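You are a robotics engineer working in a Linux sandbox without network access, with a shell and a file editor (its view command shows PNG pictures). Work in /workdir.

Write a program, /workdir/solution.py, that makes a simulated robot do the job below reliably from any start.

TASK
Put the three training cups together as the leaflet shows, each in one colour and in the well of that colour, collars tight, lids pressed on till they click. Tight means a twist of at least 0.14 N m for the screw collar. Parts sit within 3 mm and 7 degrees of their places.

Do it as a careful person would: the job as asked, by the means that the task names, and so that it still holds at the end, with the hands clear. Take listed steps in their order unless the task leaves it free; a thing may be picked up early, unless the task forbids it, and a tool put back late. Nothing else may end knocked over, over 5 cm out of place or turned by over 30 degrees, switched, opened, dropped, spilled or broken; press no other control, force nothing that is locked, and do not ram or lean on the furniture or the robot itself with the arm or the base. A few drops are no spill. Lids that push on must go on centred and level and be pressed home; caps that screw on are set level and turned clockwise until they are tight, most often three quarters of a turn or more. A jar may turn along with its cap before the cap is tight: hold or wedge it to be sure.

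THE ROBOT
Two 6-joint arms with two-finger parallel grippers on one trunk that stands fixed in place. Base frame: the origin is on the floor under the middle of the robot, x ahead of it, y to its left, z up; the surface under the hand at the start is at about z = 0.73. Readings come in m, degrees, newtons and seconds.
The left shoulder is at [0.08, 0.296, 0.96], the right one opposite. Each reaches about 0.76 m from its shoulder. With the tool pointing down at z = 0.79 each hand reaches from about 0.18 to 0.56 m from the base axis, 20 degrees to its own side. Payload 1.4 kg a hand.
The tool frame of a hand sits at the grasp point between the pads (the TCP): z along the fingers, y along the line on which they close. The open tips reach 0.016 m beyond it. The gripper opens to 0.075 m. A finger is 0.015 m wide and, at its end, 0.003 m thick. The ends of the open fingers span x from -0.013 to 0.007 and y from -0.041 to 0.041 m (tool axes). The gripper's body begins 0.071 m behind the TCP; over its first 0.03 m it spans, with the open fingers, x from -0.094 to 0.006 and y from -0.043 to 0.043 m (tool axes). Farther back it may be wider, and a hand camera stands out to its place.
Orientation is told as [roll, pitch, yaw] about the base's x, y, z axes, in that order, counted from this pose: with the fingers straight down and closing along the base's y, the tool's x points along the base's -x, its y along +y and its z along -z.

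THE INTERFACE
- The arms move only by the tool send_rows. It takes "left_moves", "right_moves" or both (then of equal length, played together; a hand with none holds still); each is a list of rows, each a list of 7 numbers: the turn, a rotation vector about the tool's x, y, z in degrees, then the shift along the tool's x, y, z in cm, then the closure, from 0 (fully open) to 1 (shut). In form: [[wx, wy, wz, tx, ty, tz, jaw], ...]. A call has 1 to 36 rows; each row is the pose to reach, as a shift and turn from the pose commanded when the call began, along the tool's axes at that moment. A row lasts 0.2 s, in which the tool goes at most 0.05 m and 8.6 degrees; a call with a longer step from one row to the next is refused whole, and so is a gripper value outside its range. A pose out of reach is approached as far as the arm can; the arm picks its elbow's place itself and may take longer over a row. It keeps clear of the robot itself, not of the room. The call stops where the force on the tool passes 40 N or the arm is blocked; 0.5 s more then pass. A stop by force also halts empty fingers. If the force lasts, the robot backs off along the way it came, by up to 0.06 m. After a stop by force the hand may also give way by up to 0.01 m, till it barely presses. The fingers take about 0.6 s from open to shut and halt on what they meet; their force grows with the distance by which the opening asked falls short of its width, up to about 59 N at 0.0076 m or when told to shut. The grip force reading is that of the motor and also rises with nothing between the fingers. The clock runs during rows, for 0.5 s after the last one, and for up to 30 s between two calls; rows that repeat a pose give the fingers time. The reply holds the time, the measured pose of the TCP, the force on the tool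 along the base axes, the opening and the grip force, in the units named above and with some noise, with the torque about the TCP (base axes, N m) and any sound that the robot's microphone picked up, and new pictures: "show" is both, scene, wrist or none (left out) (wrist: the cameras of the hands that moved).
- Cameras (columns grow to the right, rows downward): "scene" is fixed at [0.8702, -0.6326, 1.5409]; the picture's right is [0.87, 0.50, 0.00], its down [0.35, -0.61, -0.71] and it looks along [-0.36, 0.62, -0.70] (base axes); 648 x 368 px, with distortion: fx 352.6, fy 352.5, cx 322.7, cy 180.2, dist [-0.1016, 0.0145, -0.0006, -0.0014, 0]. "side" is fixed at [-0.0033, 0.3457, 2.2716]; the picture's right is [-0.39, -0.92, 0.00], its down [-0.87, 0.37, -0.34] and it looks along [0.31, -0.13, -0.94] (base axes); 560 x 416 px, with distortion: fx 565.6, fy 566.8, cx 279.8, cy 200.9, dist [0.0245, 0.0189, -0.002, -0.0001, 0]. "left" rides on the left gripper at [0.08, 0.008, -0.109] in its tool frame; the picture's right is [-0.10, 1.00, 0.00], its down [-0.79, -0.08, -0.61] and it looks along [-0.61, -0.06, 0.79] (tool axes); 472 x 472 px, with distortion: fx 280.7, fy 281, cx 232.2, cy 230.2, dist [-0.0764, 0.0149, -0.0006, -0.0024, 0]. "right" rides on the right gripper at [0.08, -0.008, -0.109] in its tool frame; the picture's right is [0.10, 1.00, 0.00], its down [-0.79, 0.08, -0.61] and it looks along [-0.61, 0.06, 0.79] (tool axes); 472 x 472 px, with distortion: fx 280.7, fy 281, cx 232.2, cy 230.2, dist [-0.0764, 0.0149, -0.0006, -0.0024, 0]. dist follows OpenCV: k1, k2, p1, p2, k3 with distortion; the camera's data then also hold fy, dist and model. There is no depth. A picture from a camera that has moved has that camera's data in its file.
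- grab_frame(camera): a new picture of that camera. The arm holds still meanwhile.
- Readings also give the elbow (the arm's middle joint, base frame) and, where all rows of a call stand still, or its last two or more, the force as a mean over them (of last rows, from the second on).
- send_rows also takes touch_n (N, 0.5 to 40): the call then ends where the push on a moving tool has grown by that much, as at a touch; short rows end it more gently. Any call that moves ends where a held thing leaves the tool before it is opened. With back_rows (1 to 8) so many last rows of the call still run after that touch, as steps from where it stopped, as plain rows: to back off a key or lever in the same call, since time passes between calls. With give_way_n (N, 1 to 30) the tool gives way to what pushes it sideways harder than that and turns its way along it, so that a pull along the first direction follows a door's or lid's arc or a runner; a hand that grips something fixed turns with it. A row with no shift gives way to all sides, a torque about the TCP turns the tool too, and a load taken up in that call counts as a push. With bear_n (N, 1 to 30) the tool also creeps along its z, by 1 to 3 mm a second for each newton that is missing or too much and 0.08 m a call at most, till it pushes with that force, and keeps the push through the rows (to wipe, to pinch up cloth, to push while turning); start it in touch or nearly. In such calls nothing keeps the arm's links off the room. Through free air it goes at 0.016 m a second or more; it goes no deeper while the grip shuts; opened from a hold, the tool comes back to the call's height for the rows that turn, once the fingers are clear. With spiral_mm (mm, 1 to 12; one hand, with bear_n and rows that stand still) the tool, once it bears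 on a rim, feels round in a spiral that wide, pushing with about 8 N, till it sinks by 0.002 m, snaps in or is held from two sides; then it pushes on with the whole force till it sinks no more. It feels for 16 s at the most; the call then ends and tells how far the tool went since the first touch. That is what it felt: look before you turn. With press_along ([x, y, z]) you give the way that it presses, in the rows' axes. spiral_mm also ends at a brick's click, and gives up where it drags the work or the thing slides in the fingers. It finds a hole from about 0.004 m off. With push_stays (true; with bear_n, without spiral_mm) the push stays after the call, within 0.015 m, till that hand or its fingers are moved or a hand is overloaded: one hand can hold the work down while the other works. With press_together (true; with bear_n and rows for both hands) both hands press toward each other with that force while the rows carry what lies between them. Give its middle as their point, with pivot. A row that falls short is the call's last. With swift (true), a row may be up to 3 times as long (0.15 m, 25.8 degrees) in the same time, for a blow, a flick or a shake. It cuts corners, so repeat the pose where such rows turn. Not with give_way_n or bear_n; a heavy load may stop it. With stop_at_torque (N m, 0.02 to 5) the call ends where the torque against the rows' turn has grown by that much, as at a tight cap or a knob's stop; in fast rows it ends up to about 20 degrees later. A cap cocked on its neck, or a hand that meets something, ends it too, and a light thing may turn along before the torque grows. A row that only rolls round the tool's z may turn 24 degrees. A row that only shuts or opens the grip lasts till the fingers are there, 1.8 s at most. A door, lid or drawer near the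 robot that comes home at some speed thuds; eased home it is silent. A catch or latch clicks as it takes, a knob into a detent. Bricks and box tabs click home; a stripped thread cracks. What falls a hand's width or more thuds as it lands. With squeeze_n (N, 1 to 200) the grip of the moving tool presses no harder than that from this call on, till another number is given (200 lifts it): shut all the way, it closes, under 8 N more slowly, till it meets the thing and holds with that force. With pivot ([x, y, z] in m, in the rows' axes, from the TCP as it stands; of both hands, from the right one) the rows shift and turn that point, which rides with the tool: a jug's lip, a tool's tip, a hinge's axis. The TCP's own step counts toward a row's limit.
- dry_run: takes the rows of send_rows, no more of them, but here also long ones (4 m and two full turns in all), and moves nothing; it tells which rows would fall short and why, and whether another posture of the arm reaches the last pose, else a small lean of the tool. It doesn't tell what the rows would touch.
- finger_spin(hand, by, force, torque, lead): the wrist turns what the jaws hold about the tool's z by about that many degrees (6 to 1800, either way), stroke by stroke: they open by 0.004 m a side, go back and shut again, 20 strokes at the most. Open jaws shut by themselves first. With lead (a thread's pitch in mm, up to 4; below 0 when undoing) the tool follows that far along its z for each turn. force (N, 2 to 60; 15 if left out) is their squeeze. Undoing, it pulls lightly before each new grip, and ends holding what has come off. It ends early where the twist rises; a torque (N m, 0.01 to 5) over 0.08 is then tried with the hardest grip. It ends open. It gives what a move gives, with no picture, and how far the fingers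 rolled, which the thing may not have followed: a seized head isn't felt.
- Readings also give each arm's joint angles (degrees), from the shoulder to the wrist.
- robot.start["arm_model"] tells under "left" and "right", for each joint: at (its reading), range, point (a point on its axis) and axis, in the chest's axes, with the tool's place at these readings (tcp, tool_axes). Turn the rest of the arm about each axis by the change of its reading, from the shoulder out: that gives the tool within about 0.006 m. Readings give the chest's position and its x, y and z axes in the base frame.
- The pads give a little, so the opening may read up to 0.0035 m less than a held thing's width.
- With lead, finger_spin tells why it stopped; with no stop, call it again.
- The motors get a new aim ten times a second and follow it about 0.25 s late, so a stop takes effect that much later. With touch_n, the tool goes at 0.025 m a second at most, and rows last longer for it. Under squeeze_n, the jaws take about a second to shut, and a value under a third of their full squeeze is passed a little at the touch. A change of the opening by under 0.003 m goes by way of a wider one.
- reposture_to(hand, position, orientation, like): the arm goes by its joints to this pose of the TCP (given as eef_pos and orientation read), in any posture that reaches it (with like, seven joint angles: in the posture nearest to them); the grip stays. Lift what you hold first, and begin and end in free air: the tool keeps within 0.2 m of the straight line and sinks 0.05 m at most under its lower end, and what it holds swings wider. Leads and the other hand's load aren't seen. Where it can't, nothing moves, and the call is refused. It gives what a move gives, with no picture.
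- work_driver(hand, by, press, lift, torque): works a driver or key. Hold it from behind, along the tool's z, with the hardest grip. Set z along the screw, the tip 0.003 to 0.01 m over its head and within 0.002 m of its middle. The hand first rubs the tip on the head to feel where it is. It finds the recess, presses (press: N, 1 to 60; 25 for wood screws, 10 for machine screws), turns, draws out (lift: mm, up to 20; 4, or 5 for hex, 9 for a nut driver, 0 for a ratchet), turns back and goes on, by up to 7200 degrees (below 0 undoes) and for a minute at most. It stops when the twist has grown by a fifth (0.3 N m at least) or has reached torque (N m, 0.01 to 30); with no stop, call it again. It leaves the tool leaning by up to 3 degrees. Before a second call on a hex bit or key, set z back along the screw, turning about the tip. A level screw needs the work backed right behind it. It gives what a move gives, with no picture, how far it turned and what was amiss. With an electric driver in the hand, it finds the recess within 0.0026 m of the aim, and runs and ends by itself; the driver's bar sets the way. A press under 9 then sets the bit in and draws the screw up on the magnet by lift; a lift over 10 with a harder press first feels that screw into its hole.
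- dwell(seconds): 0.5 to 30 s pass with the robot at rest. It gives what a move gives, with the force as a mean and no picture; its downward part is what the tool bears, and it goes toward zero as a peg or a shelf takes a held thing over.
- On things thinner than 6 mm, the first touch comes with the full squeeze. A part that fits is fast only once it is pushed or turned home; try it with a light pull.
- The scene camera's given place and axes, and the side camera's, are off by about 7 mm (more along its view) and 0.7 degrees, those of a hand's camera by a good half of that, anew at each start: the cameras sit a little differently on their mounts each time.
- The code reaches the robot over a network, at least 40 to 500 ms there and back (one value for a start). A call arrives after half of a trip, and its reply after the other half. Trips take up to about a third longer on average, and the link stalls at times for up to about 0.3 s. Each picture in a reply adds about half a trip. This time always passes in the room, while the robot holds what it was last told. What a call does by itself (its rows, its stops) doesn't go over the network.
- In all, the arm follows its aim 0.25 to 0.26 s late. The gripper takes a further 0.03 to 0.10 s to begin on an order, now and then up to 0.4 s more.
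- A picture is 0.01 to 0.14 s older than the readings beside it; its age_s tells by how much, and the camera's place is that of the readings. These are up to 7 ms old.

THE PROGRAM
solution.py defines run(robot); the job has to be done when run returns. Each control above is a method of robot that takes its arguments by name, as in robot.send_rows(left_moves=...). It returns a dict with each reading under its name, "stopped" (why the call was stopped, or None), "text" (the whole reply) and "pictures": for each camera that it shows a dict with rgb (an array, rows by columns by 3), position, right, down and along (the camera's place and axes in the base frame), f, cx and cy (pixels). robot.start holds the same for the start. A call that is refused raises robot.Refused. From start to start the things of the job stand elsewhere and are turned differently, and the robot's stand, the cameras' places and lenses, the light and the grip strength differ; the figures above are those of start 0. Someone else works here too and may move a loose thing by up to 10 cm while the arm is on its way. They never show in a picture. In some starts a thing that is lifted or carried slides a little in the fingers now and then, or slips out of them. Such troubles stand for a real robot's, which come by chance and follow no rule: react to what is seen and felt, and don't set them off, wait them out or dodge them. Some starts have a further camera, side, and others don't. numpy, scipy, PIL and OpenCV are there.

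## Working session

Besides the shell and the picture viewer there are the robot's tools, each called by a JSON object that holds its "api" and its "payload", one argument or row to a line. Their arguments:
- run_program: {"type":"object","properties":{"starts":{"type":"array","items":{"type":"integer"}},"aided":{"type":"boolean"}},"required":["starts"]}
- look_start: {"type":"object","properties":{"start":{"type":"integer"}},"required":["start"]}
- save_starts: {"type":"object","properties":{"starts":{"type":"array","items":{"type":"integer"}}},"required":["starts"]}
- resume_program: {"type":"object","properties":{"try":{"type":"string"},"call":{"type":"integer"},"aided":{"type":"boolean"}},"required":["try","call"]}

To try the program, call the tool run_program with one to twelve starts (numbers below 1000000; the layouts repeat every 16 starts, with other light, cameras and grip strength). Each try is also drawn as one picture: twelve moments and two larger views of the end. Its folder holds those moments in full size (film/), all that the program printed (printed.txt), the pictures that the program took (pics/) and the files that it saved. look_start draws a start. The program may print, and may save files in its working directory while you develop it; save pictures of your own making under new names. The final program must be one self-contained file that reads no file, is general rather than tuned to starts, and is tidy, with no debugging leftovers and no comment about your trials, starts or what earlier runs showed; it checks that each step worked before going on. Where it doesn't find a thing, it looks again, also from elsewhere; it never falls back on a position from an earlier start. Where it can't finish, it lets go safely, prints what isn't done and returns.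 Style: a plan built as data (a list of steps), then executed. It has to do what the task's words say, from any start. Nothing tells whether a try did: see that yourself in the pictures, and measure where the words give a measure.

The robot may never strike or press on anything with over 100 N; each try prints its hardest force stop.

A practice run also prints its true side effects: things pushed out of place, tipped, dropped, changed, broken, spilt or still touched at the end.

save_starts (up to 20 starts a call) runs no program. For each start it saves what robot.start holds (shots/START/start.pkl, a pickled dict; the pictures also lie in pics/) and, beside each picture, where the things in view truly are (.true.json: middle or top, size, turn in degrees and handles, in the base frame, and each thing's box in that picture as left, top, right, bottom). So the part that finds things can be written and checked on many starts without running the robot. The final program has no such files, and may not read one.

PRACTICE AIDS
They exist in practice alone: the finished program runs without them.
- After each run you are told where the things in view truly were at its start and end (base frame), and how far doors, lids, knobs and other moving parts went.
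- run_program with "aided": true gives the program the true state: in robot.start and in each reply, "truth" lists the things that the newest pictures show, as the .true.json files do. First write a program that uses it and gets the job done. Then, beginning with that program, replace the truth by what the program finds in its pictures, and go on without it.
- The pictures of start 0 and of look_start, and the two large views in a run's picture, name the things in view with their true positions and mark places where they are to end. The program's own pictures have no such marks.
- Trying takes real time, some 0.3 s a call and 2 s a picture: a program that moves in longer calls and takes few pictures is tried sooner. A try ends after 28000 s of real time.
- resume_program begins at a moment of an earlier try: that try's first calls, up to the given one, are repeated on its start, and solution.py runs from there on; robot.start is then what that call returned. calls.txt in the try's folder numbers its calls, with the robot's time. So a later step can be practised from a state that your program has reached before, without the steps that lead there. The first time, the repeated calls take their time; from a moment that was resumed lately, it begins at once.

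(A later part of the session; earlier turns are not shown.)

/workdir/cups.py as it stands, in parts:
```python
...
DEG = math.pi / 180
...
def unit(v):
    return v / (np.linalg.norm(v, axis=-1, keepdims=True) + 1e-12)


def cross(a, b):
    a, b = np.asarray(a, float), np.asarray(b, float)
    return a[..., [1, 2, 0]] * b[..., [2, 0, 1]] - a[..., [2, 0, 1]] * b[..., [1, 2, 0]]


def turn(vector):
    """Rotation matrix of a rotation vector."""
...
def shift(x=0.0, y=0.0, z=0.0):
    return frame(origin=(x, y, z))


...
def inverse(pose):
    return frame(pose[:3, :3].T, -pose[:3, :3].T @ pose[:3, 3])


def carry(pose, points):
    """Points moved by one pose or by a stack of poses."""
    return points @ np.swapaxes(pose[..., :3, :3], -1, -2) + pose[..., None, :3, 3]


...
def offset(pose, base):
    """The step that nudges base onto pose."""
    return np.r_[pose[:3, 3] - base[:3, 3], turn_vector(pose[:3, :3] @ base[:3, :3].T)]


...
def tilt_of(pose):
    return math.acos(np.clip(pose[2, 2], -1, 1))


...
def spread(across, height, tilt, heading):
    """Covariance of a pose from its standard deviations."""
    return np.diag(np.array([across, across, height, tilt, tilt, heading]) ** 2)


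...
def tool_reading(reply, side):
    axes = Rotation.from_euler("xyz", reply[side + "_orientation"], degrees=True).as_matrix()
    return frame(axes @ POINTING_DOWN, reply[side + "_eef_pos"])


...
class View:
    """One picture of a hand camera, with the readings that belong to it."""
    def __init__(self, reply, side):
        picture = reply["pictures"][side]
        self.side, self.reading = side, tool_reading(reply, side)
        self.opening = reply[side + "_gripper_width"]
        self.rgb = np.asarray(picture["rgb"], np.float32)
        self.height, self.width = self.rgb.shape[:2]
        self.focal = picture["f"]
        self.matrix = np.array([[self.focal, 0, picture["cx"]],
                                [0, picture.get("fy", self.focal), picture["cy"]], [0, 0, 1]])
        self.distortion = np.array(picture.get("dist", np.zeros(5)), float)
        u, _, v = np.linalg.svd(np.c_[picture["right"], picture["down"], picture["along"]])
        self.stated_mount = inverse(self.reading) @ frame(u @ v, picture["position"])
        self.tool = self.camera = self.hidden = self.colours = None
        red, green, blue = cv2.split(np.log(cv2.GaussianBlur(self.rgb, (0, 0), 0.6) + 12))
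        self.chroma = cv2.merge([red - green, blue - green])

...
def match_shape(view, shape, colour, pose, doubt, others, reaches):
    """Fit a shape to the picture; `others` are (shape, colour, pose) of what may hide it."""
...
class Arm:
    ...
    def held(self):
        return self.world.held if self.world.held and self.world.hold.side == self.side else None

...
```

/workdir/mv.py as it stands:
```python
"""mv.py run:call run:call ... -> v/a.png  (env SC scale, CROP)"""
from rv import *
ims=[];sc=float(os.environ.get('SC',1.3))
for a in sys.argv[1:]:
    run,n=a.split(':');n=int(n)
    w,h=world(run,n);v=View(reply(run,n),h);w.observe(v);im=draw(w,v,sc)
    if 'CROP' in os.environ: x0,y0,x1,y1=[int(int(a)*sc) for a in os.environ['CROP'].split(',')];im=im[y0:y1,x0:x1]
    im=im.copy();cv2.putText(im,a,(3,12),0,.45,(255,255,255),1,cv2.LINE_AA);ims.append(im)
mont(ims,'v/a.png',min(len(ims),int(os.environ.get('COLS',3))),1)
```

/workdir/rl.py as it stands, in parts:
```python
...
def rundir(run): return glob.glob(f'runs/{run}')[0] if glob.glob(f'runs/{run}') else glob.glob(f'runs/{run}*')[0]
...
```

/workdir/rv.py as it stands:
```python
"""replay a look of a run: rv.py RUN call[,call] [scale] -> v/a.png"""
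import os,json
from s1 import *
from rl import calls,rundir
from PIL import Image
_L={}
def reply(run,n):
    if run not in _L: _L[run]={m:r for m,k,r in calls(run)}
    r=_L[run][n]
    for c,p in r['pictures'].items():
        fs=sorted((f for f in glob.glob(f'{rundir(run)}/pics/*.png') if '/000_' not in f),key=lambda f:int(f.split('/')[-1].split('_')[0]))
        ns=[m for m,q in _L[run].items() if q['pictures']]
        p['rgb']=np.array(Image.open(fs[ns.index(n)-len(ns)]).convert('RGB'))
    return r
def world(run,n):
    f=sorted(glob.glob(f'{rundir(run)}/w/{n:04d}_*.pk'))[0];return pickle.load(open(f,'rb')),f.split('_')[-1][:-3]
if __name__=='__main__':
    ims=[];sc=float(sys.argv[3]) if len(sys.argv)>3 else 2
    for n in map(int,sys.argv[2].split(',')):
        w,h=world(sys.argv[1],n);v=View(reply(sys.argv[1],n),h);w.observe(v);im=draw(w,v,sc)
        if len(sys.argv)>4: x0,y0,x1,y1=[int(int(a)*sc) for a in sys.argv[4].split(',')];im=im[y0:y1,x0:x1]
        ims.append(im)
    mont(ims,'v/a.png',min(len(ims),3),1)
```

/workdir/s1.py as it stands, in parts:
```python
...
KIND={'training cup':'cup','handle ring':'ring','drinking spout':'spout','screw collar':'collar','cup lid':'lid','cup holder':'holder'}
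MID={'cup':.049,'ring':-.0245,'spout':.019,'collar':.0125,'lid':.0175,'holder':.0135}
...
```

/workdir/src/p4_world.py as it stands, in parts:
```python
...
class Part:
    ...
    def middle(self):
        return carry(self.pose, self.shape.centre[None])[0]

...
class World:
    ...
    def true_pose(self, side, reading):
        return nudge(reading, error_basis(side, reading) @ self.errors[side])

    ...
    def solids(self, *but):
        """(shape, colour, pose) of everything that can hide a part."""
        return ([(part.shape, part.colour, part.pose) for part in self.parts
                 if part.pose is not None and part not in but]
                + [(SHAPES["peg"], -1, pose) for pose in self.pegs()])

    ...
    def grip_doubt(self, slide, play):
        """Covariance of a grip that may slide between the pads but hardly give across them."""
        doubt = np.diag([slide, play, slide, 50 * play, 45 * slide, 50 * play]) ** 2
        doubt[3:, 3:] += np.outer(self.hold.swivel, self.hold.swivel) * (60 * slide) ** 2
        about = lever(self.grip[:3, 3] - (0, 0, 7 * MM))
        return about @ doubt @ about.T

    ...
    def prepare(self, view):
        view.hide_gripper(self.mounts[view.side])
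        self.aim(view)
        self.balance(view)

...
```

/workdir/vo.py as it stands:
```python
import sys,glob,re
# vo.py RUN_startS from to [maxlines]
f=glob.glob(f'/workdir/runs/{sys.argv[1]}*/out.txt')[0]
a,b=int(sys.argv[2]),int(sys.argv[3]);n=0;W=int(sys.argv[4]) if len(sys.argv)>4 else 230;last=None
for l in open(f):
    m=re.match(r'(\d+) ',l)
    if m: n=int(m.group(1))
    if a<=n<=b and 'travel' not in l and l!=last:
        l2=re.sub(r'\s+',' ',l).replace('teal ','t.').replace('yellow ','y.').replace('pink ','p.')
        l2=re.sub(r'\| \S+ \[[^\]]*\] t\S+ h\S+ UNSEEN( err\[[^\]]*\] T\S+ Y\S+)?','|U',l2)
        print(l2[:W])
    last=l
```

View /workdir/v/a.png

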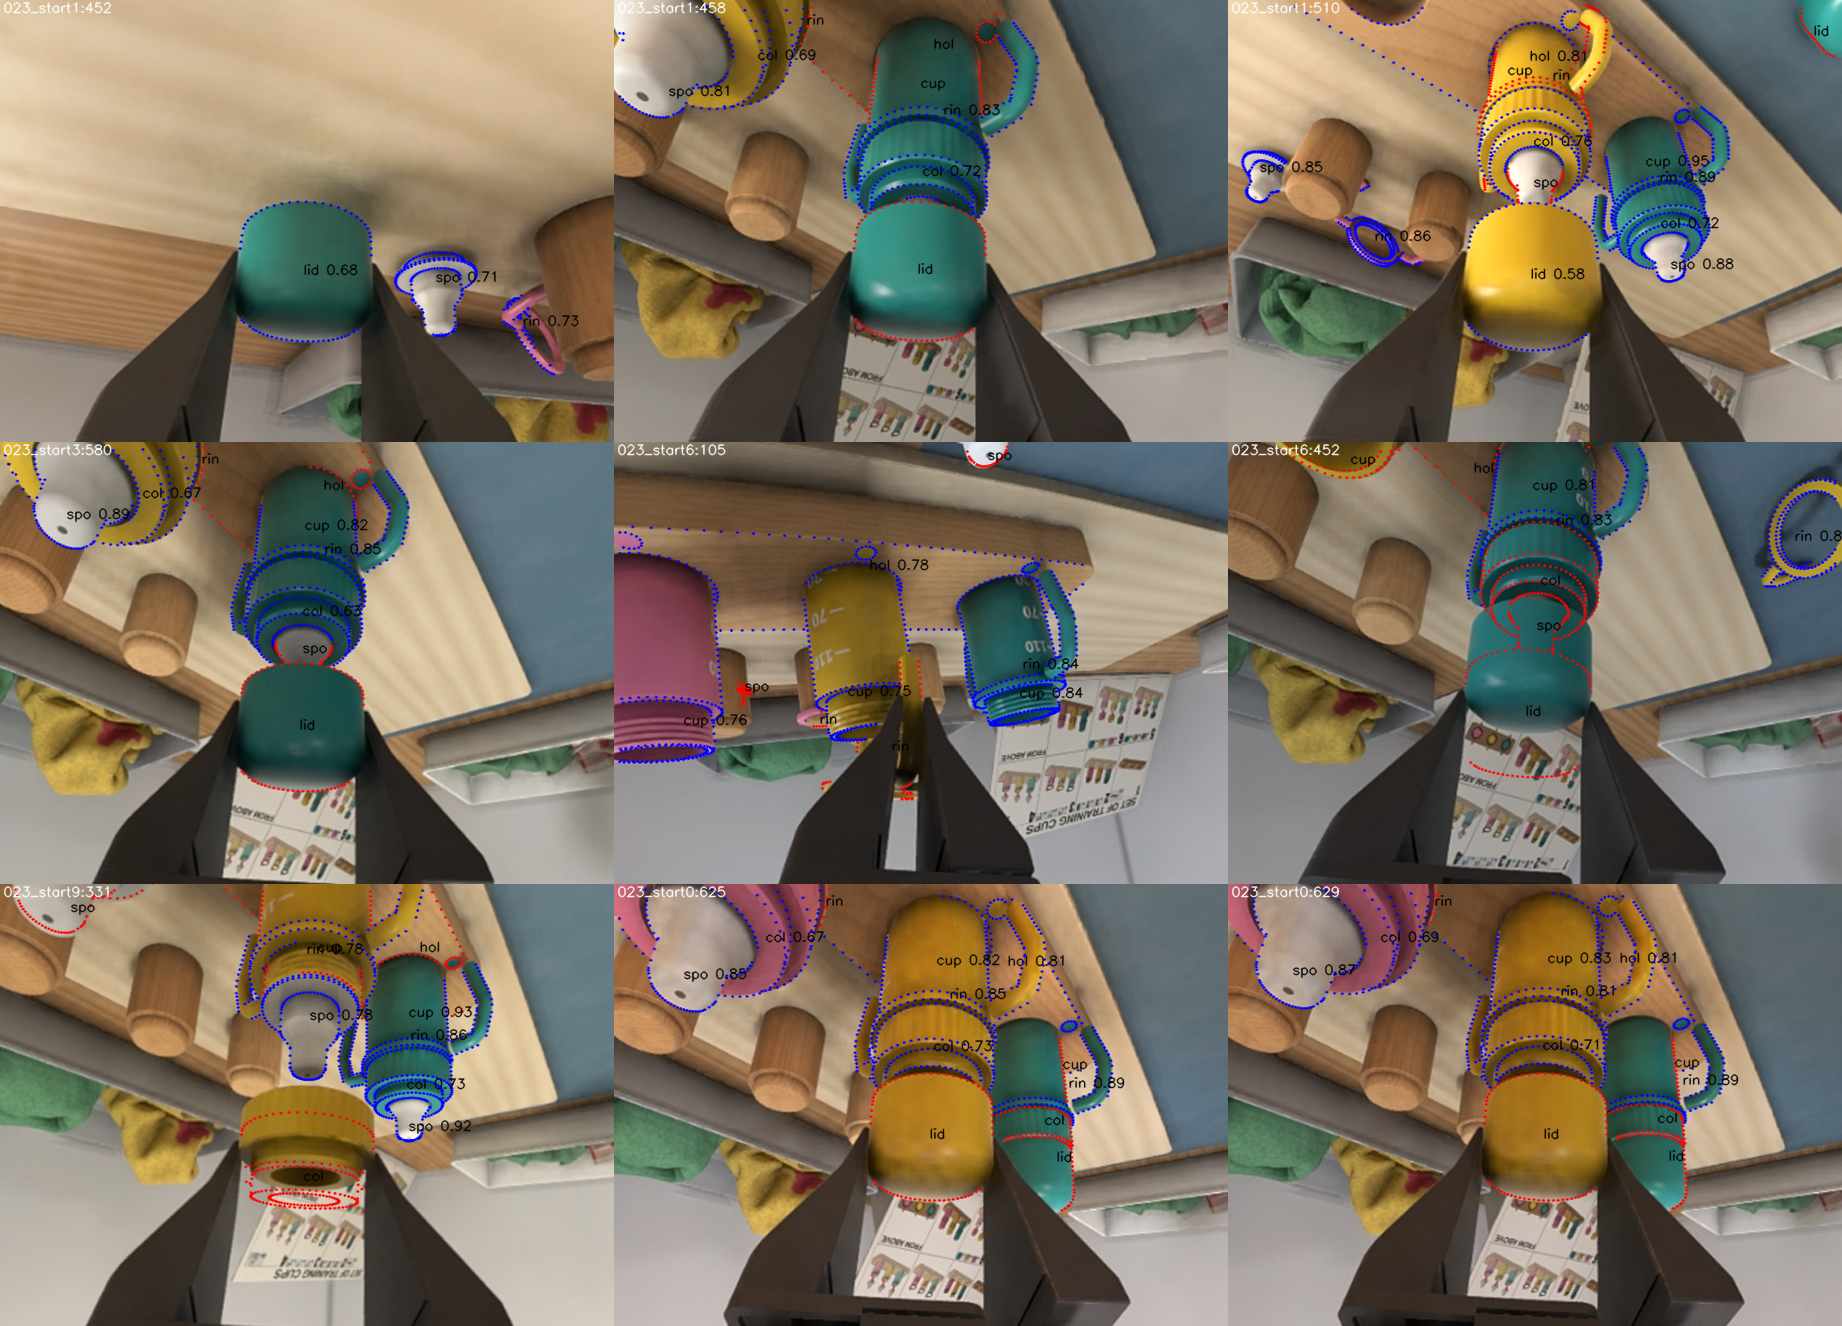

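```bash
cd /workdir && export OMP_NUM_THREADS=1 OPENBLAS_NUM_THREADS=1; ls runs | tail -30; cat rl.py; cat > h1.py <<'EOF'
"""collect held looks -> held.pk (world, reply with rgb)"""
from rv import *
out=[]
for run in sys.argv[1:]:
    for f in sorted(glob.glob(f'{rundir(run)}/w/0*.pk')):
        n=int(f.split('/')[-1][:4]);w,h=world(run,n)
        if w.held and w.hold.side==h:
            r=reply(run,n);t=[t for t in r.get('truth',[]) if KIND.get(t['name'])==w.held.kind]
            tool=w.true_pose(h,tool_reading(r,h));m=(tool@w.grip)[:3,3]+(tool@w.grip)[:3,2]*MID[w.held.kind]
            t=min(t,key=lambda t:np.linalg.norm(m-t['centre'])) if t else None
            loc=(inverse(tool)@np.r_[t['centre'],1])[:3] if t else np.zeros(3)
            out.append((run,n,str(w.held),np.round(loc*1000,1),t and t['tilt'],round(tilt_of(tool@w.grip)/DEG),r[h+'_gripper_width']))
prev=None
for o in out:
    if prev and prev[0]==o[0] and prev[2]==o[2] and o[1]-prev[1]<12 and (np.linalg.norm(o[3]-prev[3])>3.5 or abs((o[4] or 0)-o[5]-(prev[4] or 0)+prev[5])>4): print(*prev,'->',*o[1:])
    prev=o
print(len(out))
EOF
python3 h1.py 023_start0 023_start1 023_start3 023_start6 023_start9
```

```text
018_start23
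018_start24
018_start25
018_start26
018_start28
018_start29
018_start30
019_start0
020_start0
020_start1
020_start10
020_start11
020_start2
020_start3
020_start4
020_start5
020_start6
020_start7
020_start8
020_start9
021_start0
021_start3
021_start6
021_start9
022_start3
023_start0
023_start1
023_start3
023_start6
023_start9
import pickle,glob,numpy as np,sys
from cups import *
np.set_printoptions(precision=2,suppress=True,linewidth=200)
def rundir(run): return glob.glob(f'runs/{run}')[0] if glob.glob(f'runs/{run}') else glob.glob(f'runs/{run}*')[0]
def calls(run):
    f=open(rundir(run)+'/log.pk','rb');L=[]
    while True:
        try: L.append(pickle.load(f))
        except EOFError: return L
023_start0 31 teal cup [ 1.1 -0.3 21.6] 1 1 0.0509 -> 33 teal cup [ 3.4  3.1 20.4] 11 11 0.0509
023_start0 50 yellow cup [ 1.7  1.8 19.9] 1 1 0.0515 -> 52 yellow cup [ 3.7  5.  20.3] 11 11 0.0515
023_start0 68 pink cup [ 3.6  0.1 20.6] 1 1 0.0508 -> 70 pink cup [ 5.3  6.  16.9] 12 12 0.0507
023_start0 85 teal ring [17.3  4.4 28.8] 7 7 0.0558 -> 87 teal ring [15.1 -3.3 28.8] 11 12 0.0558
023_start0 106 yellow ring [ 3.3  1.5 33.9] 1 1 0.0559 -> 108 yellow ring [ 6.1  3.9 32.8] 12 12 0.0559
023_start0 122 pink ring [11.8  4.8 31.4] 1 0 0.056 -> 124 pink ring [ 8.2  2.6 33.4] 1 0 0.056
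023_start0 139 spout [ 4.9  3.6 23.4] 1 1 0.0149 -> 141 spout [ 0.2  2.1 24. ] 11 11 0.0149
023_start0 155 spout [ 1.9  3.8 25.7] 2 0 0.0148 -> 157 spout [ 3.4 -3.3 25.2] 12 12 0.0148
023_start0 157 spout [ 3.4 -3.3 25.2] 12 12 0.0148 -> 159 spout [ 3.2  0.2 26.1] 12 12 0.0148
023_start0 195 spout [ 1.4 -0.5 25.6] 12 12 0.015 -> 199 spout [ 0.4  0.3 25. ] 17 12 0.015
023_start0 199 spout [ 0.4  0.3 25. ] 17 12 0.015 -> 201 spout [ 1.1  0.1 24.4] 11 12 0.015
023_start0 236 spout [ 2.8  4.8 25.2] 25 24 0.0149 -> 238 spout [-1.4  0.  25.3] 13 12 0.0149
023_start0 254 teal collar [-4.4  3.9 11.7] 18 19 0.052 -> 256 teal collar [-4.7 -2.4 11.3] 1 0 0.052
023_start0 357 yellow collar [-1.9  5.8 12. ] 21 22 0.0527 -> 359 yellow collar [-4.  -0.7 13.1] 1 0 0.0527
023_start0 483 pink collar [-2.7  5.5  9.8] 1 1 0.0518 -> 485 pink collar [-5.5 -0.2  8.7] 0 0 0.0518
023_start0 590 teal lid [-2.5  3.   9. ] 1 1 0.0488 -> 592 teal lid [ 0.  -2.6 16.5] 2 1 0.0487
023_start1 32 teal cup [15.8  1.4 14.6] 1 1 0.0507 -> 34 teal cup [12.9 -2.3 14.6] 11 11 0.0507
023_start1 49 yellow cup [-4.9  0.6  4.6] 89 90 0.051 -> 51 yellow cup [-16.3  -8.4   3.2] 91 91 0.051
023_start1 63 yellow cup [13.6  9.6  8.7] 91 91 0.0508 -> 65 yellow cup [11.3  3.3  1.2] 12 12 0.0508
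023_start1 65 yellow cup [11.3  3.3  1.2] 12 12 0.0508 -> 67 yellow cup [15.6  4.1  1. ] 12 12 0.0508
023_start1 80 pink cup [19.4  1.1 11.4] 1 1 0.0512 -> 82 pink cup [21.1 -3.5 24.9] 13 12 0.0512
023_start1 130 teal ring [22.  -5.6 26.3] 1 1 0.0547 -> 132 teal ring [21.  -1.7 26. ] 1 1 0.0547
023_start1 178 yellow ring [24.5 -4.2 25.3] 1 0 0.056 -> 180 yellow ring [21.  -3.7 24.9] 12 12 0.056
023_start1 241 teal collar [8.1 0.2 4. ] 1 3 0.052 -> 243 teal collar [4.5 5.3 4.4] 1 1 0.052
023_start1 343 yellow collar [ 8.8 -7.4  9. ] 1 1 0.052 -> 345 yellow collar [7.4 4.9 7.4] 1 1 0.052
023_start1 452 teal lid [9.7 1.9 6.1] 1 1 0.0487 -> 454 teal lid [6.3 4.1 5.6] 2 1 0.0487
023_start1 508 yellow lid [ 3.3 -9.   5.9] 16 16 0.0486 -> 510 yellow lid [5.9 3.  3.3] 1 1 0.0486
023_start3 31 teal cup [-6.6  1.2  5.8] 89 90 0.0511 -> 33 teal cup [-14.   -8.6   5.2] 90 90 0.0511
023_start3 45 teal cup [13.4  7.1  9.2] 90 90 0.0514 -> 47 teal cup [15.   7.9  3.6] 13 12 0.0514
023_start3 62 yellow cup [-8.3  2.6  1.1] 89 90 0.0508 -> 64 yellow cup [-16.   -7.7   0.2] 91 91 0.0508
023_start3 76 yellow cup [12.8  6.8  8.6] 90 90 0.0514 -> 78 yellow cup [14.4  6.1  4. ] 12 12 0.0514
023_start3 96 pink cup [14.6  3.6 12.3] 1 1 0.051 -> 98 pink cup [10.1 -0.5 12.6] 13 12 0.051
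023_start3 116 teal ring [15.8  8.7 29.2] 1 1 0.0561 -> 118 teal ring [15.7  7.2 25.4] 11 11 0.0561
023_start3 135 yellow ring [21.6 -2.  25.7] 2 1 0.0543 -> 137 yellow ring [18.1  1.8 26.5] 1 1 0.0543
023_start3 158 pink ring [18.2 10.5 25.9] 1 1 0.056 -> 160 pink ring [18.1  6.7 23.6] 11 12 0.056
023_start3 476 pink collar [3.7 6.5 7.6] 16 16 0.0523 -> 478 pink collar [0.6 4.1 6.3] 0 0 0.0523
023_start3 634 yellow lid [4.3 0.7 5.8] 1 1 0.0492 -> 636 yellow lid [1.2 6.  5.2] 1 0 0.0492
023_start6 48 yellow cup [ 7.1  2.6 20.1] 1 1 0.0513 -> 50 yellow cup [ 6.6  6.3 17.8] 13 12 0.0513
023_start6 66 pink cup [10.1  2.6 17. ] 1 1 0.0509 -> 68 pink cup [ 9.3  6.7 13.3] 12 12 0.0509
023_start6 87 teal ring [ 6.6  5.4 33.5] 2 0 0.0562 -> 89 teal ring [ 8.6 -3.3 32.8] 12 12 0.0562
023_start6 89 teal ring [ 8.6 -3.3 32.8] 12 12 0.0562 -> 91 teal ring [ 6.3  0.3 35.2] 12 12 0.0562
023_start6 138 yellow ring [-38.5  -6.7  46.4] 12 12 0.0076 -> 141 yellow ring [-38.2 -10.5  44.6] 1 1 0.0076
023_start6 158 pink ring [ 9.8 -0.2 33.5] 12 12 0.0545 -> 163 pink ring [13.5 -1.2 38.3] 12 12 0.0545
023_start6 198 spout [ 6.3  1.4 26.3] 11 12 0.0148 -> 200 spout [ 5.   4.3 24.8] 11 12 0.0148
023_start6 214 spout [12.   4.7 20.7] 10 8 0.0149 -> 216 spout [12.2  1.2 19.5] 12 12 0.0149
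023_start6 233 teal collar [-1.3  5.2 11.6] 1 2 0.0518 -> 235 teal collar [-1.8 -1.4 13.9] 3 0 0.0518
023_start6 337 pink collar [-4.2  5.  11.1] 1 1 0.0515 -> 339 pink collar [-5.9 -0.8  9.8] 1 1 0.0515
023_start6 450 teal lid [11.5  5.2 23.4] 0 0 0.0485 -> 452 teal lid [ 8.9 -0.9 23.1] 1 0 0.0485
023_start6 491 pink lid [2.3 3.4 8.6] 1 0 0.0493 -> 493 pink lid [-3.8  0.9  9.2] 1 1 0.0493
023_start9 87 teal ring [23.8  1.7 22.9] 8 7 0.0562 -> 89 teal ring [20.9 -1.5 22.7] 13 12 0.0562
023_start9 109 yellow ring [-0.3 -3.6 35.4] 59 59 0.0559 -> 111 yellow ring [-3.6  3.1 36. ] 12 13 0.0559
023_start9 111 yellow ring [-3.6  3.1 36. ] 12 13 0.0559 -> 113 yellow ring [-1.   3.  38.4] 12 12 0.0559
023_start9 147 spout [ 6.2 -1.1 22.7] 13 12 0.015 -> 158 spout [10.9 -0.7 23.2] 1 0 0.0146
023_start9 329 yellow collar [1.6 2.5 7.8] 1 1 0.0518 -> 331 yellow collar [ 7.   1.6 15.4] 4 1 0.0518
023_start9 480 teal lid [-0.8 -2.2  6.3] 1 0 0.049 -> 491 teal lid [-0.3 -3.  10.6] 1 2 0.049
421
```

```bash
cd /workdir && export OMP_NUM_THREADS=1 OPENBLAS_NUM_THREADS=1; cat > h2.py <<'EOF'
"""held looks: base vs slid hypotheses"""
from rv import *
def fit(w,v,grip,doubt,reaches):
    part=w.held;axes=np.kron(np.eye(2),v.tool[:3,:3])
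    m=match_shape(v,part.shape,part.colour,v.tool@grip,axes@doubt@axes.T,w.solids(part),reaches)
    return m if m and m.count>20 else None
for run in sys.argv[1:]:
    last=None
    for f in sorted(glob.glob(f'{rundir(run)}/w/0*.pk')):
        n=int(f.split('/')[-1][:4]);w,h=world(run,n)
        if not(w.held and w.hold.side==h): continue
        v=View(reply(run,n),h);w.prepare(v);p=w.held
        b=fit(w,v,w.grip,w.doubt[p.slot,p.slot]+spread(MM,MM,DEG,3*DEG),(6,4,2))
        if b and b.quality>.72: continue
        down=unit(-v.tool[2,:3]*(1,0,1));t0=time.time();alts=[]
        for a in (0,-40,40):
            for d in (6,12,18):
                g=shift(*turn((0,a*DEG,0))@down*d*MM)@w.grip
                m=fit(w,v,g,w.grip_doubt(3*MM,.4*MM),(10,6,4,2))
                if m:
                    o=offset(inverse(v.tool)@m.pose,w.grip)
                    if np.linalg.norm(o[:3])>3*MM: alts.append((m.quality,m.count,o))
        a=max(alts,key=lambda a:a[0]) if alts else (0,0,np.zeros(6))
        key=(str(p),round(b.quality*10) if b else 0,round(a[0]*10))
        if key!=last: print(run[4:],n,p,'base %.2f/%d'%(b.quality,b.count) if b else 'none','alt %.2f/%d'%a[:2],np.round(a[2][:3]*1000,1),np.round(a[2][3:]/DEG),'<<<' if a[0]>(b.quality if b else 0)+.05 else '')
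        last=key
EOF
python3 h2.py 023_start0 023_start1 023_start3 023_start6 023_start9 > o1.txt; wc -l o1.txt; grep -c '<<<' o1.txt; grep '<<<' o1.txt; echo; grep -v '<<<' o1.txt | awk '{split($(NF>0?6:6),a,"/"); print}' | sort -t' ' -k6 | head -40
```

```text
156 o1.txt
30
start0 592 teal lid base 0.16/57 alt 0.67/63 [ 5.7 -0.3  5.9] [ 3. -0.  4.] <<<
start1 82 pink cup base 0.29/133 alt 0.74/142 [ 7.1 -0.1 11. ] [ 0. -0. -0.] <<<
start1 102 pink cup base 0.28/134 alt 0.65/140 [ 7.1 -0.1 11.1] [ 3. -0.  4.] <<<
start1 104 pink cup base 0.25/134 alt 0.67/142 [ 6.6 -0.1 11.5] [-0. -0. -0.] <<<
start1 106 pink cup base 0.27/134 alt 0.69/121 [9.5 0.2 8.6] [1. 0. 2.] <<<
start6 114 yellow ring base 0.68/25 alt 0.73/21 [-2.   1.8  2.7] [ 0. -0. -2.] <<<
start6 116 yellow ring none alt 0.34/22 [ 0.3  2.3 23.7] [-2.  5. -2.] <<<
start6 118 yellow ring none alt 0.48/28 [-1.9  2.3  3.2] [-2. -0. -2.] <<<
start6 120 yellow ring none alt 0.39/25 [ 6.1  4.2 17.2] [-3.  4. -5.] <<<
start6 125 yellow ring none alt 0.40/31 [ 7.2  4.5 17. ] [-3.  2. -5.] <<<
start6 134 yellow ring none alt 0.41/29 [-0.3 -2.3  2.6] [ 0. -2.  2.] <<<
start6 138 yellow ring none alt 0.46/28 [-1.  -1.8  3. ] [-0. -1.  2.] <<<
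start6 141 yellow ring base 0.62/25 alt 0.91/24 [-1.7  5.   2.9] [-3.  0. -4.] <<<
start6 163 pink ring base 0.30/146 alt 0.84/149 [ 3.7 -0.   4.8] [ 0.  1. -0.] <<<
start6 450 teal lid base 0.14/56 alt 0.84/72 [12.9  0.  14. ] [ 3. -2.  4.] <<<
start6 452 teal lid base 0.18/56 alt 0.78/58 [13.   0.  14.4] [ 1. -1.  1.] <<<
start6 467 teal lid base 0.17/52 alt 0.74/58 [13.   0.  14.5] [-1. -1. -1.] <<<
start6 470 teal lid base 0.17/56 alt 0.78/60 [13.   0.1 14.5] [-0. -1.  0.] <<<
start6 479 teal lid base 0.11/56 alt 0.61/73 [13.5  0.  14.2] [-2.  1. -3.] <<<
start9 331 yellow collar base 0.10/103 alt 0.68/108 [ 5.3 -0.2  7. ] [ 3. -3.  4.] <<<
start9 333 yellow collar base 0.13/103 alt 0.62/109 [5.1 0.1 7.1] [-2. -3. -3.] <<<
start9 335 yellow collar base 0.13/103 alt 0.48/109 [ 7.3 -0.3  5.7] [-1.  1. -2.] <<<
start9 342 yellow collar base 0.14/103 alt 0.62/108 [5.4 0.1 6.7] [-1. -3. -1.] <<<
start9 344 yellow collar base 0.16/102 alt 0.64/109 [ 5.5 -0.1  6.6] [ 3. -3.  4.] <<<
start9 349 yellow collar base 0.13/103 alt 0.49/110 [5.8 0.2 8.1] [-4. -0. -5.] <<<
start9 351 yellow collar base 0.16/102 alt 0.49/110 [ 7.5 -0.3  5.4] [ 0.  1. -0.] <<<
start9 353 yellow collar base 0.14/102 alt 0.49/109 [ 7.  -0.3  5.9] [-2.  1. -4.] <<<
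start9 355 yellow collar base 0.14/103 alt 0.67/106 [5.3 0.  6.9] [ 1. -3.  1.] <<<
start9 358 yellow collar base 0.14/103 alt 0.61/108 [5.2 0.  7.1] [-2. -3. -3.] <<<
start9 360 yellow collar base 0.13/102 alt 0.53/109 [ 6.4 -0.2  5.7] [ 1. -1. -0.] <<<

start3 608 teal lid base 0.45/43 alt 0.36/48 [-1.1  0.3  8. ] [-3.  7. -5.] 
start3 617 teal lid base 0.46/44 alt 0.33/48 [-1.5  0.3  9.6] [-2.  7. -3.] 
start3 606 teal lid base 0.46/44 alt 0.34/48 [-0.8  0.3  7.5] [-3.  7. -4.] 
start3 615 teal lid base 0.46/44 alt 0.35/50 [-1.5  0.6  9. ] [-2.  7. -2.] 
start1 514 yellow lid base 0.47/42 alt 0.45/51 [ 7.6 -0.5 13.4] [-1.  6. -6.] 
start1 525 yellow lid base 0.48/41 alt 0.48/47 [ 6.8  0.4 10. ] [-2.  2. -4.] 
start1 551 yellow lid base 0.48/42 alt 0.46/48 [ 7.8 -0.1 13.4] [-1.  5. -3.] 
start3 593 teal lid base 0.48/44 alt 0.34/54 [1.1 0.9 8.9] [-10.  13. -16.] 
start3 619 teal lid base 0.48/45 alt 0.39/48 [-0.5  0.4  5.1] [-2.  5. -3.] 
start1 547 yellow lid base 0.49/42 alt 0.49/42 [-1.5  0.   2.7] [-3.  0. -8.] 
start1 516 yellow lid base 0.49/43 alt 0.42/49 [ 7.7 -0.7 13.7] [ 1. -0.  1.] 
start1 480 teal lid base 0.49/46 alt 0.39/49 [-0.2  0.2  5.3] [-1.  5. -2.] 
start1 536 yellow lid base 0.50/42 alt 0.50/42 [-1.5  0.1  2.7] [-3.  0. -8.] 
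start1 549 yellow lid base 0.50/43 alt 0.42/52 [ 8.6 -0.8 13.1] [1. 1. 2.] 
start1 529 yellow lid base 0.51/42 alt 0.40/40 [ 7.  -0.1 14.7] [0. 2. 0.] 
start1 458 teal lid base 0.51/46 alt 0.38/49 [ 4.8 -0.1  8.3] [-1. -0. -2.] 
start1 469 teal lid base 0.51/46 alt 0.38/49 [-0.6  0.3  7.6] [-2.  7. -4.] 
start3 580 teal lid base 0.52/49 alt 0.43/56 [-1.4  0.4  9.6] [-4.  9. -6.] 
start1 489 teal lid base 0.53/51 alt 0.42/53 [-0.5  0.4  5.7] [-2.  5. -3.] 
start0 625 yellow lid base 0.54/49 alt 0.44/53 [1.3 0.3 3.4] [-4. 12. -5.] 
start3 589 teal lid base 0.54/51 alt 0.44/56 [-0.8  0.5  7. ] [-3.  7. -4.] 
start0 638 yellow lid base 0.55/48 alt 0.41/53 [1.1 0.4 4.1] [-4. 11. -5.] 
start0 636 yellow lid base 0.55/49 alt 0.44/49 [4.  0.1 4.6] [ 1. -4.  2.] 
start3 578 teal lid base 0.55/51 alt 0.46/57 [-1.7  0.4 10.4] [-4.  9. -6.] 
start3 602 teal lid base 0.55/52 alt 0.42/59 [-1.3  0.4  9.2] [-3.  9. -5.] 
start3 31 teal cup base 0.56/132 alt 0.31/136 [-2.  -0.6  3.4] [-1.  2.  1.] 
start6 132 yellow ring base 0.56/23 alt 0.42/27 [0.4 0.6 3.9] [-0.  5. -0.] 
start6 123 yellow ring base 0.56/24 alt 0.33/48 [ 0.  -0.4  6. ] [-0. -9.  0.] 
start1 456 teal lid base 0.56/51 alt 0.44/54 [-0.   0.1  5.1] [-2.  6. -4.] 
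start1 478 teal lid base 0.56/51 alt 0.44/54 [-0.3  0.4  5.3] [-2.  6. -2.] 
start1 467 teal lid base 0.56/51 alt 0.44/55 [-0.1  0.3  5. ] [-1.  6. -2.] 
start3 587 teal lid base 0.56/55 alt 0.48/59 [-0.5  0.4  5.8] [-2.  6. -4.] 
start0 619 yellow lid base 0.56/60 alt 0.44/66 [-0.7  1.3  9.3] [ -8.   6. -10.] 
start1 454 teal lid base 0.57/52 alt 0.47/55 [-0.   0.4  5.5] [-2.  6. -2.] 
start3 591 teal lid base 0.57/53 alt 0.47/59 [-2.1  0.7 10.3] [-4.  7. -5.] 
start0 632 yellow lid base 0.57/56 alt 0.44/59 [-0.3  0.4  6.6] [-4.  7. -5.] 
start6 36 teal cup base 0.58/126 alt 0.34/125 [ 6.9  0.2 19.7] [-2. -1. -4.] 
start9 497 teal lid base 0.58/42 alt 0.38/48 [-0.8 -0.1  7.5] [0. 7. 1.] 
start1 534 yellow lid base 0.58/46 alt 0.37/49 [-1.1  0.   7.4] [-3.  6. -8.] 
start1 510 yellow lid base 0.58/52 alt 0.42/57 [-0.9  0.4  9.5] [-2.  9. -5.] 
```

```bash
cd /workdir && export OMP_NUM_THREADS=1 OPENBLAS_NUM_THREADS=1; cat > h3.py <<'EOF'
"""held looks: free depth vs grip prior"""
from rv import *
import collections
D=collections.defaultdict(list)
for run in sys.argv[1:]:
    last=None
    for f in sorted(glob.glob(f'{rundir(run)}/w/0*.pk')):
        n=int(f.split('/')[-1][:4]);w,h=world(run,n)
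        if not(w.held and w.hold.side==h): last=None;continue
        if last is w.held.index or last==w.held.index: continue
        last=w.held.index
        v=View(reply(run,n),h);w.prepare(v);p=w.held
        P=v.tool@w.hold.grip
        m=match_shape(v,p.shape,p.colour,P,spread(4*MM,4*MM,4*DEG,4*DEG),w.solids(p),(6,4,2,2))
        if not m or m.quality<.55: continue
        ray=m.middle-v.camera[:3,3];dist=np.linalg.norm(ray);ray/=dist
        c0=carry(P@inverse(m.pose),m.middle[None])[0];d=m.middle-c0
        up=cross(v.camera[:3,0],ray)
        D[p.kind].append([d@ray*1000,d@up*1000,d@v.camera[:3,0]*1000,dist*1000,m.quality,*offset(inverse(v.tool)@m.pose,w.hold.grip)[3:]/DEG]);
for k,a in D.items():
    a=np.array(a);print(k,len(a),'mean',a.mean(0),'sd',a.std(0));print('   ',a[:,0])
r=reply(sys.argv[1],31)
for t in r['truth']: print(t)
EOF
python3 h3.py 023_start0 023_start1 023_start3 023_start6 023_start9 2>&1 | cut -c1-260 | head -24; SC=3.5 CROP=150,130,330,310 python3 mv.py 023_start0:155 023_start0:159 023_start3:175 023_start0:254 023_start9:329 023_start0:590
```

```text
cup 18 mean [ -0.38  -0.2    0.03 127.86   0.75  -0.35   0.3   -0.03] sd [0.83 0.53 0.38 3.41 0.08 1.92 0.27 1.31]
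    [-0.72 -0.18 -1.01  0.3   0.68  0.4  -0.08  0.36  0.49 -0.6   0.73 -0.24 -0.15 -1.35 -2.57 -1.   -0.73 -1.18]
ring 14 mean [  0.66  -0.48   0.12 146.03   0.79  -0.03   0.64  -0.35] sd [ 1.05  0.42  0.23 12.69  0.06  1.16  0.8   0.78]
    [ 2.86  0.14 -1.16  1.8   0.63 -0.06 -0.08  0.52  0.18  1.42 -0.52  1.82  1.56  0.2 ]
spout 12 mean [  0.04   0.01   0.2  152.04   0.74   0.39  -1.57   0.31] sd [2.03 0.86 0.26 3.61 0.06 0.85 0.78 2.13]
    [-0.79  4.23  0.35 -0.2   0.3   1.84 -2.67 -1.07  3.32 -1.14 -1.69 -1.98]
collar 13 mean [  0.5   -0.05   0.16 137.     0.73   0.27  -0.28  -0.9 ] sd [0.68 0.59 0.18 4.81 0.05 0.81 0.67 1.13]
    [-0.92  0.06 -0.26  0.06  0.22  1.43  1.17  1.4   0.42  0.03  1.12  0.87  0.86]
lid 13 mean [ -0.67  -0.31   0.11 140.59   0.74   0.02  -0.04   0.  ] sd [1.28 0.6  0.08 5.53 0.12 0.8  0.62 0.36]
    [-1.05 -1.29 -0.53 -1.69 -0.27 -1.67 -1.98 -0.56  0.05 -1.91 -0.38  3.17 -0.64]
{'name': 'training cup', 'centre': [0.403, 0.453, 0.817], 'size': [0.052, 0.052, 0.098], 'yaw': -77.0, 'tilt': 1, 'foot_top_z': [0.768, 0.867]}
{'name': 'handle ring', 'centre': [0.656, -0.068, 0.764], 'size': [0.057, 0.112, 0.059], 'yaw': -144.0, 'tilt': 7, 'foot_top_z': [0.728, 0.8]}
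{'name': 'drinking spout', 'centre': [0.367, -0.252, 0.749], 'size': [0.042, 0.042, 0.038], 'yaw': 122.0, 'tilt': 0, 'foot_top_z': [0.73, 0.768]}
{'name': 'training cup', 'centre': [0.343, 0.296, 0.779], 'size': [0.052, 0.052, 0.098], 'yaw': 71.0, 'tilt': 0, 'foot_top_z': [0.73, 0.828]}
{'name': 'handle ring', 'centre': [0.578, 0.271, 0.77], 'size': [0.057, 0.112, 0.059], 'yaw': -17.0, 'tilt': 0, 'foot_top_z': [0.74, 0.799]}
{'name': 'drinking spout', 'centre': [0.346, -0.11, 0.749], 'size': [0.042, 0.042, 0.038], 'yaw': -109.0, 'tilt': 0, 'foot_top_z': [0.73, 0.768]}
{'name': 'training cup', 'centre': [0.532, 0.405, 0.79], 'size': [0.052, 0.052, 0.098], 'yaw': 134.0, 'tilt': 0, 'foot_top_z': [0.741, 0.839]}
{'name': 'handle ring', 'centre': [0.342, 0.166, 0.759], 'size': [0.057, 0.112, 0.059], 'yaw': -153.0, 'tilt': 0, 'foot_top_z': [0.729, 0.788]}
{'name': 'drinking spout', 'centre': [0.379, -0.382, 0.754], 'size': [0.042, 0.042, 0.038], 'yaw': -5.0, 'tilt': 25, 'foot_top_z': [0.726, 0.782]}
{'name': 'screw collar', 'centre': [0.688, -0.251, 0.75], 'size': [0.053, 0.053, 0.025], 'yaw': -44.0, 'tilt': 18, 'foot_top_z': [0.727, 0.773]}
{'name': 'cup lid', 'centre': [0.595, -0.383, 0.758], 'size': [0.05, 0.05, 0.035], 'yaw': 44.0, 'tilt': 0, 'foot_top_z': [0.741, 0.776]}
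{'name': 'screw collar', 'centre': [0.685, -0.344, 0.751], 'size': [0.053, 0.053, 0.025], 'yaw': -126.0, 'tilt': 20, 'foot_top_z': [0.726, 0.775]}
{'name': 'cup lid', 'centre': [0.558, -0.097, 0.758], 'size': [0.05, 0.05, 0.035], 'yaw': 89.0, 'tilt': 0, 'foot_top_z': [0.741, 0.776]}
{'name': 'screw collar', 'centre': [0.484, -0.358, 0.753], 'size': [0.053, 0.053, 0.025], 'yaw': 65.0, 'tilt': 0, 'foot_top_z': [0.741, 0.766]}Traceback (most recent call last):
  File "/workdir/mv.py", line 6, in <module>
    w,h=world(run,n);v=View(reply(run,n),h);w.observe(v);im=draw(w,v,sc)
        ~~~~~^^^^^^^
  File "/workdir/rv.py", line 16, in world
    f=sorted(glob.glob(f'{rundir(run)}/w/{n:04d}_*.pk'))[0];return pickle.load(open(f,'rb')),f.split('_')[-1][:-3]
      ~~~~~~~~~~~~~~~~~~~~~~~~~~~~~~~~~~~~~~~~~~~~~~~~~~^^^
IndexError: list index out of range
```

```bash
cd /workdir && export OMP_NUM_THREADS=1 OPENBLAS_NUM_THREADS=1; python3 vo.py 023_start0 147 172 250; echo;  python3 vo.py 023_start9 166 200 250
```

```text
147 382s look l | spout [451.5 132.7 841.2] t0.4 h43 q0.78/110 err[-4.7 -2.2 1.2] T0 Y-63.0 | t.cup [452.7 132.3 748.4] t0.1 h-45 q0.87/35 err[-3.2 -1.7 0.4] T0 Y-130.0 
147 382s ===== 8 put a spout on the y.cup real 430 cpu 30 
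147 382s plan spout [363.1 -255.3 730.2] t0.2 h-5 UNSEEN err[-3.8 -3.3 0.2] T0 Y122.0 r [358.1 -256.2 769.8] q[-4 89 -2] d0.225 lean25 b25 w16 c0.0 -> False 
151 393s look r ~spout | spout [363.0 -255.4 730.2] t0.1 h-5 q0.74/126 err[-4.0 -3.4 0.2] T0 Y122.0 |U 
152 398s creep [-1.1 0.4 0.3] [0.1 0.1 0.1] F [-0.7, 0.0, 1.7] 
153 401s closed 14.9 
155 404s look r | spout [363.6 -254.6 760.5] t3.2 h-7 q0.63/105 err[-3.4 -2.9 0.5] T2 Y122.0 |U grip [-2.6 0.5 2.1] [0.5 -3.5 2.4] w14.8 
155 404s placing r [449.8 34.5 882.9] q[51 88 -6] d0.475 lean22 
157 411s look r | spout [455.7 36.3 878.1] t11.9 h30 q0.62/104 err[-3.6 -1.6 0.7] T12 Y160.0 | y.cup [451.7 37.7 748.4] t0.2 h-29 q0.80/90 err[-4.2 -2.4 0.4] T0 Y36.0 grip [-2.0 0.4 1.7] [0.3 -3.2 1.9] w14.8 
158 414s creep [-0.6 0.5 -0.2] [-0.1 0.1 -0.3] F [0.7, -0.6, 0.6] 
159 415s look r | spout [451.1 40.1 858.4] t12.1 h33 q0.78/103 err[-3.9 -2.8 1.0] T12 Y161.0 | y.cup [451.9 37.7 748.4] t0.2 h-29 q0.76/69 err[-4.1 -2.5 0.4] T0 Y36.0 grip [-1.2 0.3 1.0] [-0.5 -3.2 0.2] w14.8 
160 420s creep pace free [-3.4 -0.9 -7.1] [-0.7 1.0 0.1] F [-1.0, 0.2, 2.0] 
161 423s creep [0.1 0.2 2.5] [0.1 -0.2 0.0] F [0.2, 0.1, -0.8] 
162 427s creep [0.4 0.1 0.9] [0.2 -0.1 0.1] F [0.3, 1.0, -0.4] 
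163 428s look r | spout [451.4 39.6 857.3] t12.0 h33 q0.78/103 err[-4.6 -3.3 0.9] T11 Y159.0 | y.cup [452.1 37.4 748.4] t0.2 h-29 q0.81/65 err[-3.9 -2.7 0.4] T0 Y36.0 grip [-0.9 0.1 0.5] [-1.3 -3.3 -1.9] w15.0 
164 433s creep pace free [-3.2 -1.5 -7.3] [-0.7 1.1 0.2] F [0.6, -0.1, 0.8] 
165 436s creep [0.1 0.1 -3.2] [-0.1 0.1 -0.2] F [-0.6, -0.6, 1.2] 
166 439s creep [-0.4 1.0 1.0] [-0.1 -0.1 0.2] F [1.5, 0.4, -0.2] 
167 440s look r | spout [452.2 39.5 857.5] t12.5 h32 q0.80/101 err[-5.0 -3.6 1.0] T12 Y156.0 | y.cup [452.3 37.4 748.4] t0.1 h-29 q0.78/64 err[-3.6 -2.7 0.4] T0 Y36.0 grip [-1.0 0.1 0.3] [-1.9 -4.0 -3.3] w15.0 
168 445s creep pace free [-2.4 -1.6 -7.6] [-0.7 0.7 0.1] F [-1.7, -1.7, -0.3] 
169 448s creep [-0.5 -0.4 -2.7] [-0.3 0.3 -0.2] F [-2.3, -1.5, -0.3] 
169 448s PRINT put a spout on the y.cup: the spout would not go on 
170 450s placing r [451.4 36.7 881.9] q[53 90 0] d0.480 lean21 
172 453s look r | spout [450.6 40.5 864.5] t11.2 h31 q0.78/103 err[-5.3 -4.2 1.1] T10 Y155.0 | y.cup [452.5 37.5 748.4] t0.1 h-29 q0.81/67 err[-3.5 -2.6 0.4] T0 Y36.0 grip [-1.2 0.0 0.2] [-2.1 -4.4 -3.9] w15.0 

166 399s look l | spout [457.3 141.3 842.2] t1.1 h-30 q0.82/115 err[0.9 1.3 2.2] T0 Y-39.0 | y.cup [457.7 141.2 748.5] t0.2 h-32 q0.83/33 err[2.6 1.1 0.5] T0 Y5.0 
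166 399s ===== 9 put a spout on the p.cup real 457 cpu 28 
166 399s plan spout [648.8 -249.0 742.4] t2.2 h-131 q0.79/132 err[4.3 -2.4 1.3] T0 Y-149.0 r [642.1 -248.2 781.2] q[29 93 1] d0.480 lean31 b30 w16 c0.1 -> False 
170 409s look r | spout [648.8 -248.5 742.4] t2.2 h-131 q0.73/128 err[4.4 -1.9 1.4] T0 Y-149.0 |U 
171 413s creep [-3.2 -0.1 -4.4] [0.1 0.6 0.1] F [-2.2, -0.7, 0.3] 
172 416s creep [-2.1 -0.5 0.7] [-0.2 0.2 -0.1] F [-1.6, -0.1, -0.6] 
173 418s creep [-2.1 -0.5 -1.1] [-0.2 0.4 0.1] F [0.4, 1.1, 0.5] 
174 421s creep [1.9 -0.0 3.9] [0.2 -0.4 0.1] F [-1.2, -0.9, 0.1] 
175 424s closed 14.9 
177 426s look r | spout [651.3 -247.3 766.7] t4.3 h-134 q0.75/102 err[0.9 -2.8 3.7] T1 Y-153.0 |U grip [-6.3 0.0 1.2] [1.3 -3.0 2.6] w14.9 
177 426s placing r [453.9 40.0 877.9] q[40 87 -7] d0.457 lean27 
179 433s look r | spout [460.7 46.8 864.8] t11.3 h-92 q0.73/103 err[1.0 -1.9 1.4] T10 Y-110.0 | p.cup [458.6 46.1 748.3] t0.4 h-29 q0.76/81 err[2.7 0.7 0.3] T0 Y-100.0 grip [-6.2 0.0 1.3] [1.9 -2.3 3.9] w14.9 
180 436s creep [-0.2 1.2 0.4] [0.1 -0.0 -0.0] F [-2.2, -1.5, -1.0] 
181 437s look r | spout [457.7 49.0 858.4] t11.9 h-90 q0.73/101 err[0.8 -1.9 1.0] T10 Y-108.0 | p.cup [458.8 46.1 748.3] t0.4 h-30 q0.80/75 err[2.9 0.8 0.3] T0 Y-100.0 grip [-6.2 0.1 1.4] [1.7 -2.1 3.7] w14.9 
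182 442s creep pace free [-4.5 -4.0 -7.9] [-1.2 1.2 0.3] F [0.8, 0.1, 1.3] 
183 444s creep [-0.2 -0.0 1.3] [0.1 -0.2 -0.0] F [0.3, -0.1, -0.2] 
184 448s creep [-0.0 0.4 0.9] [0.1 0.0 -0.1] F [0.2, -0.2, -0.7] 
185 448s look r | spout [459.5 47.9 857.1] t11.9 h-90 q0.75/103 err[1.5 -2.0 1.6] T11 Y-108.0 | p.cup [458.8 46.3 748.3] t0.4 h-30 q0.78/74 err[3.0 1.1 0.3] T0 Y-100.0 grip [-6.5 0.0 1.6] [1.7 -2.2 3.7] w14.8 
186 454s creep pace free [-3.9 -3.1 -7.7] [-1.2 1.2 0.0] F [-0.1, -0.9, 0.7] 
187 456s creep [-0.2 -0.5 0.7] [0.0 0.1 0.1] F [-0.5, 0.1, -1.4] 
188 460s creep [0.5 0.6 1.1] [0.1 -0.1 0.0] F [0.9, 0.5, -0.1] 
189 460s look r | spout [458.5 48.9 857.1] t12.2 h-90 q0.76/104 err[1.4 -1.1 1.6] T11 Y-108.0 | p.cup [459.0 45.9 748.4] t0.3 h-30 q0.78/74 err[3.1 0.7 0.4] T0 Y-99.0 grip [-6.8 -0.0 1.9] [1.6 -2.7 3.5] w14.8 
190 465s creep pace free [-4.6 -3.4 -8.1] [-1.2 1.2 0.0] F [-0.7, -1.6, 0.3] 
191 468s creep [-0.7 0.1 1.1] [-0.2 0.0 0.2] F [-0.5, -0.8, -0.3] 
191 468s PRINT put a spout on the p.cup: the spout would not go on 
192 470s placing r [451.8 40.7 878.4] q[40 94 7] d0.455 lean27 
194 473s look r | spout [456.8 49.9 865.9] t11.5 h-104 q0.72/103 err[0.8 -1.9 1.6] T10 Y-123.0 | p.cup [459.3 45.1 748.3] t0.3 h-30 q0.79/72 err[3.5 -0.1 0.3] T0 Y-99.0 grip [-7.0 -0.1 2.1] [1.3 -3.2 2.9] w14.8 
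195 476s creep [1.3 -0.6 -0.5] [0.1 0.1 0.1] F [-1.4, -0.9, -0.9] 
196 477s look r | spout [459.8 47.6 859.2] t12.0 h-105 q0.77/104 err[1.6 -1.3 1.8] T11 Y-124.0 | p.cup [459.2 45.0 748.3] t0.3 h-30 q0.76/67 err[3.4 -0.2 0.3] T0 Y-99.0 grip [-7.0 -0.2 2.2] [1.3 -3.5 2.8] w14.8 
197 482s creep pace free [0.0 -0.3 -3.3] [-0.1 0.1 -0.1] F [-0.2, -0.4, -1.1] 
197 482s let go 
200 486s look r | spout [457.6 43.8 841.6] t0.4 h-105 q0.80/111 err[1.5 -1.2 1.6] T0 Y-124.0 | p.cup [458.8 44.8 748.3] t0.2 h-30 q0.78/31 err[2.9 -0.4 0.3] T0 Y-98.0 
200 486s ===== 10 set the collar on the t.cup real 557 cpu 31 
200 486s plan t.collar [524.4 -314.8 735.6] t13.3 h-102 UNSEEN err[3.4 -1.7 -0.3] T13 Y145.0 r [521.8 -311.0 753.9] q[ 26 131 78] d0.397 lean43 b55 w52 c2.4 -> False 
```

```bash
cd /workdir && export OMP_NUM_THREADS=1 OPENBLAS_NUM_THREADS=1; SC=4.5 CROP=170,140,300,270 python3 mv.py 023_start0:155 023_start0:159 023_start9:177 023_start9:181 023_start9:170 023_start0:139
```

```text
(no output)
```

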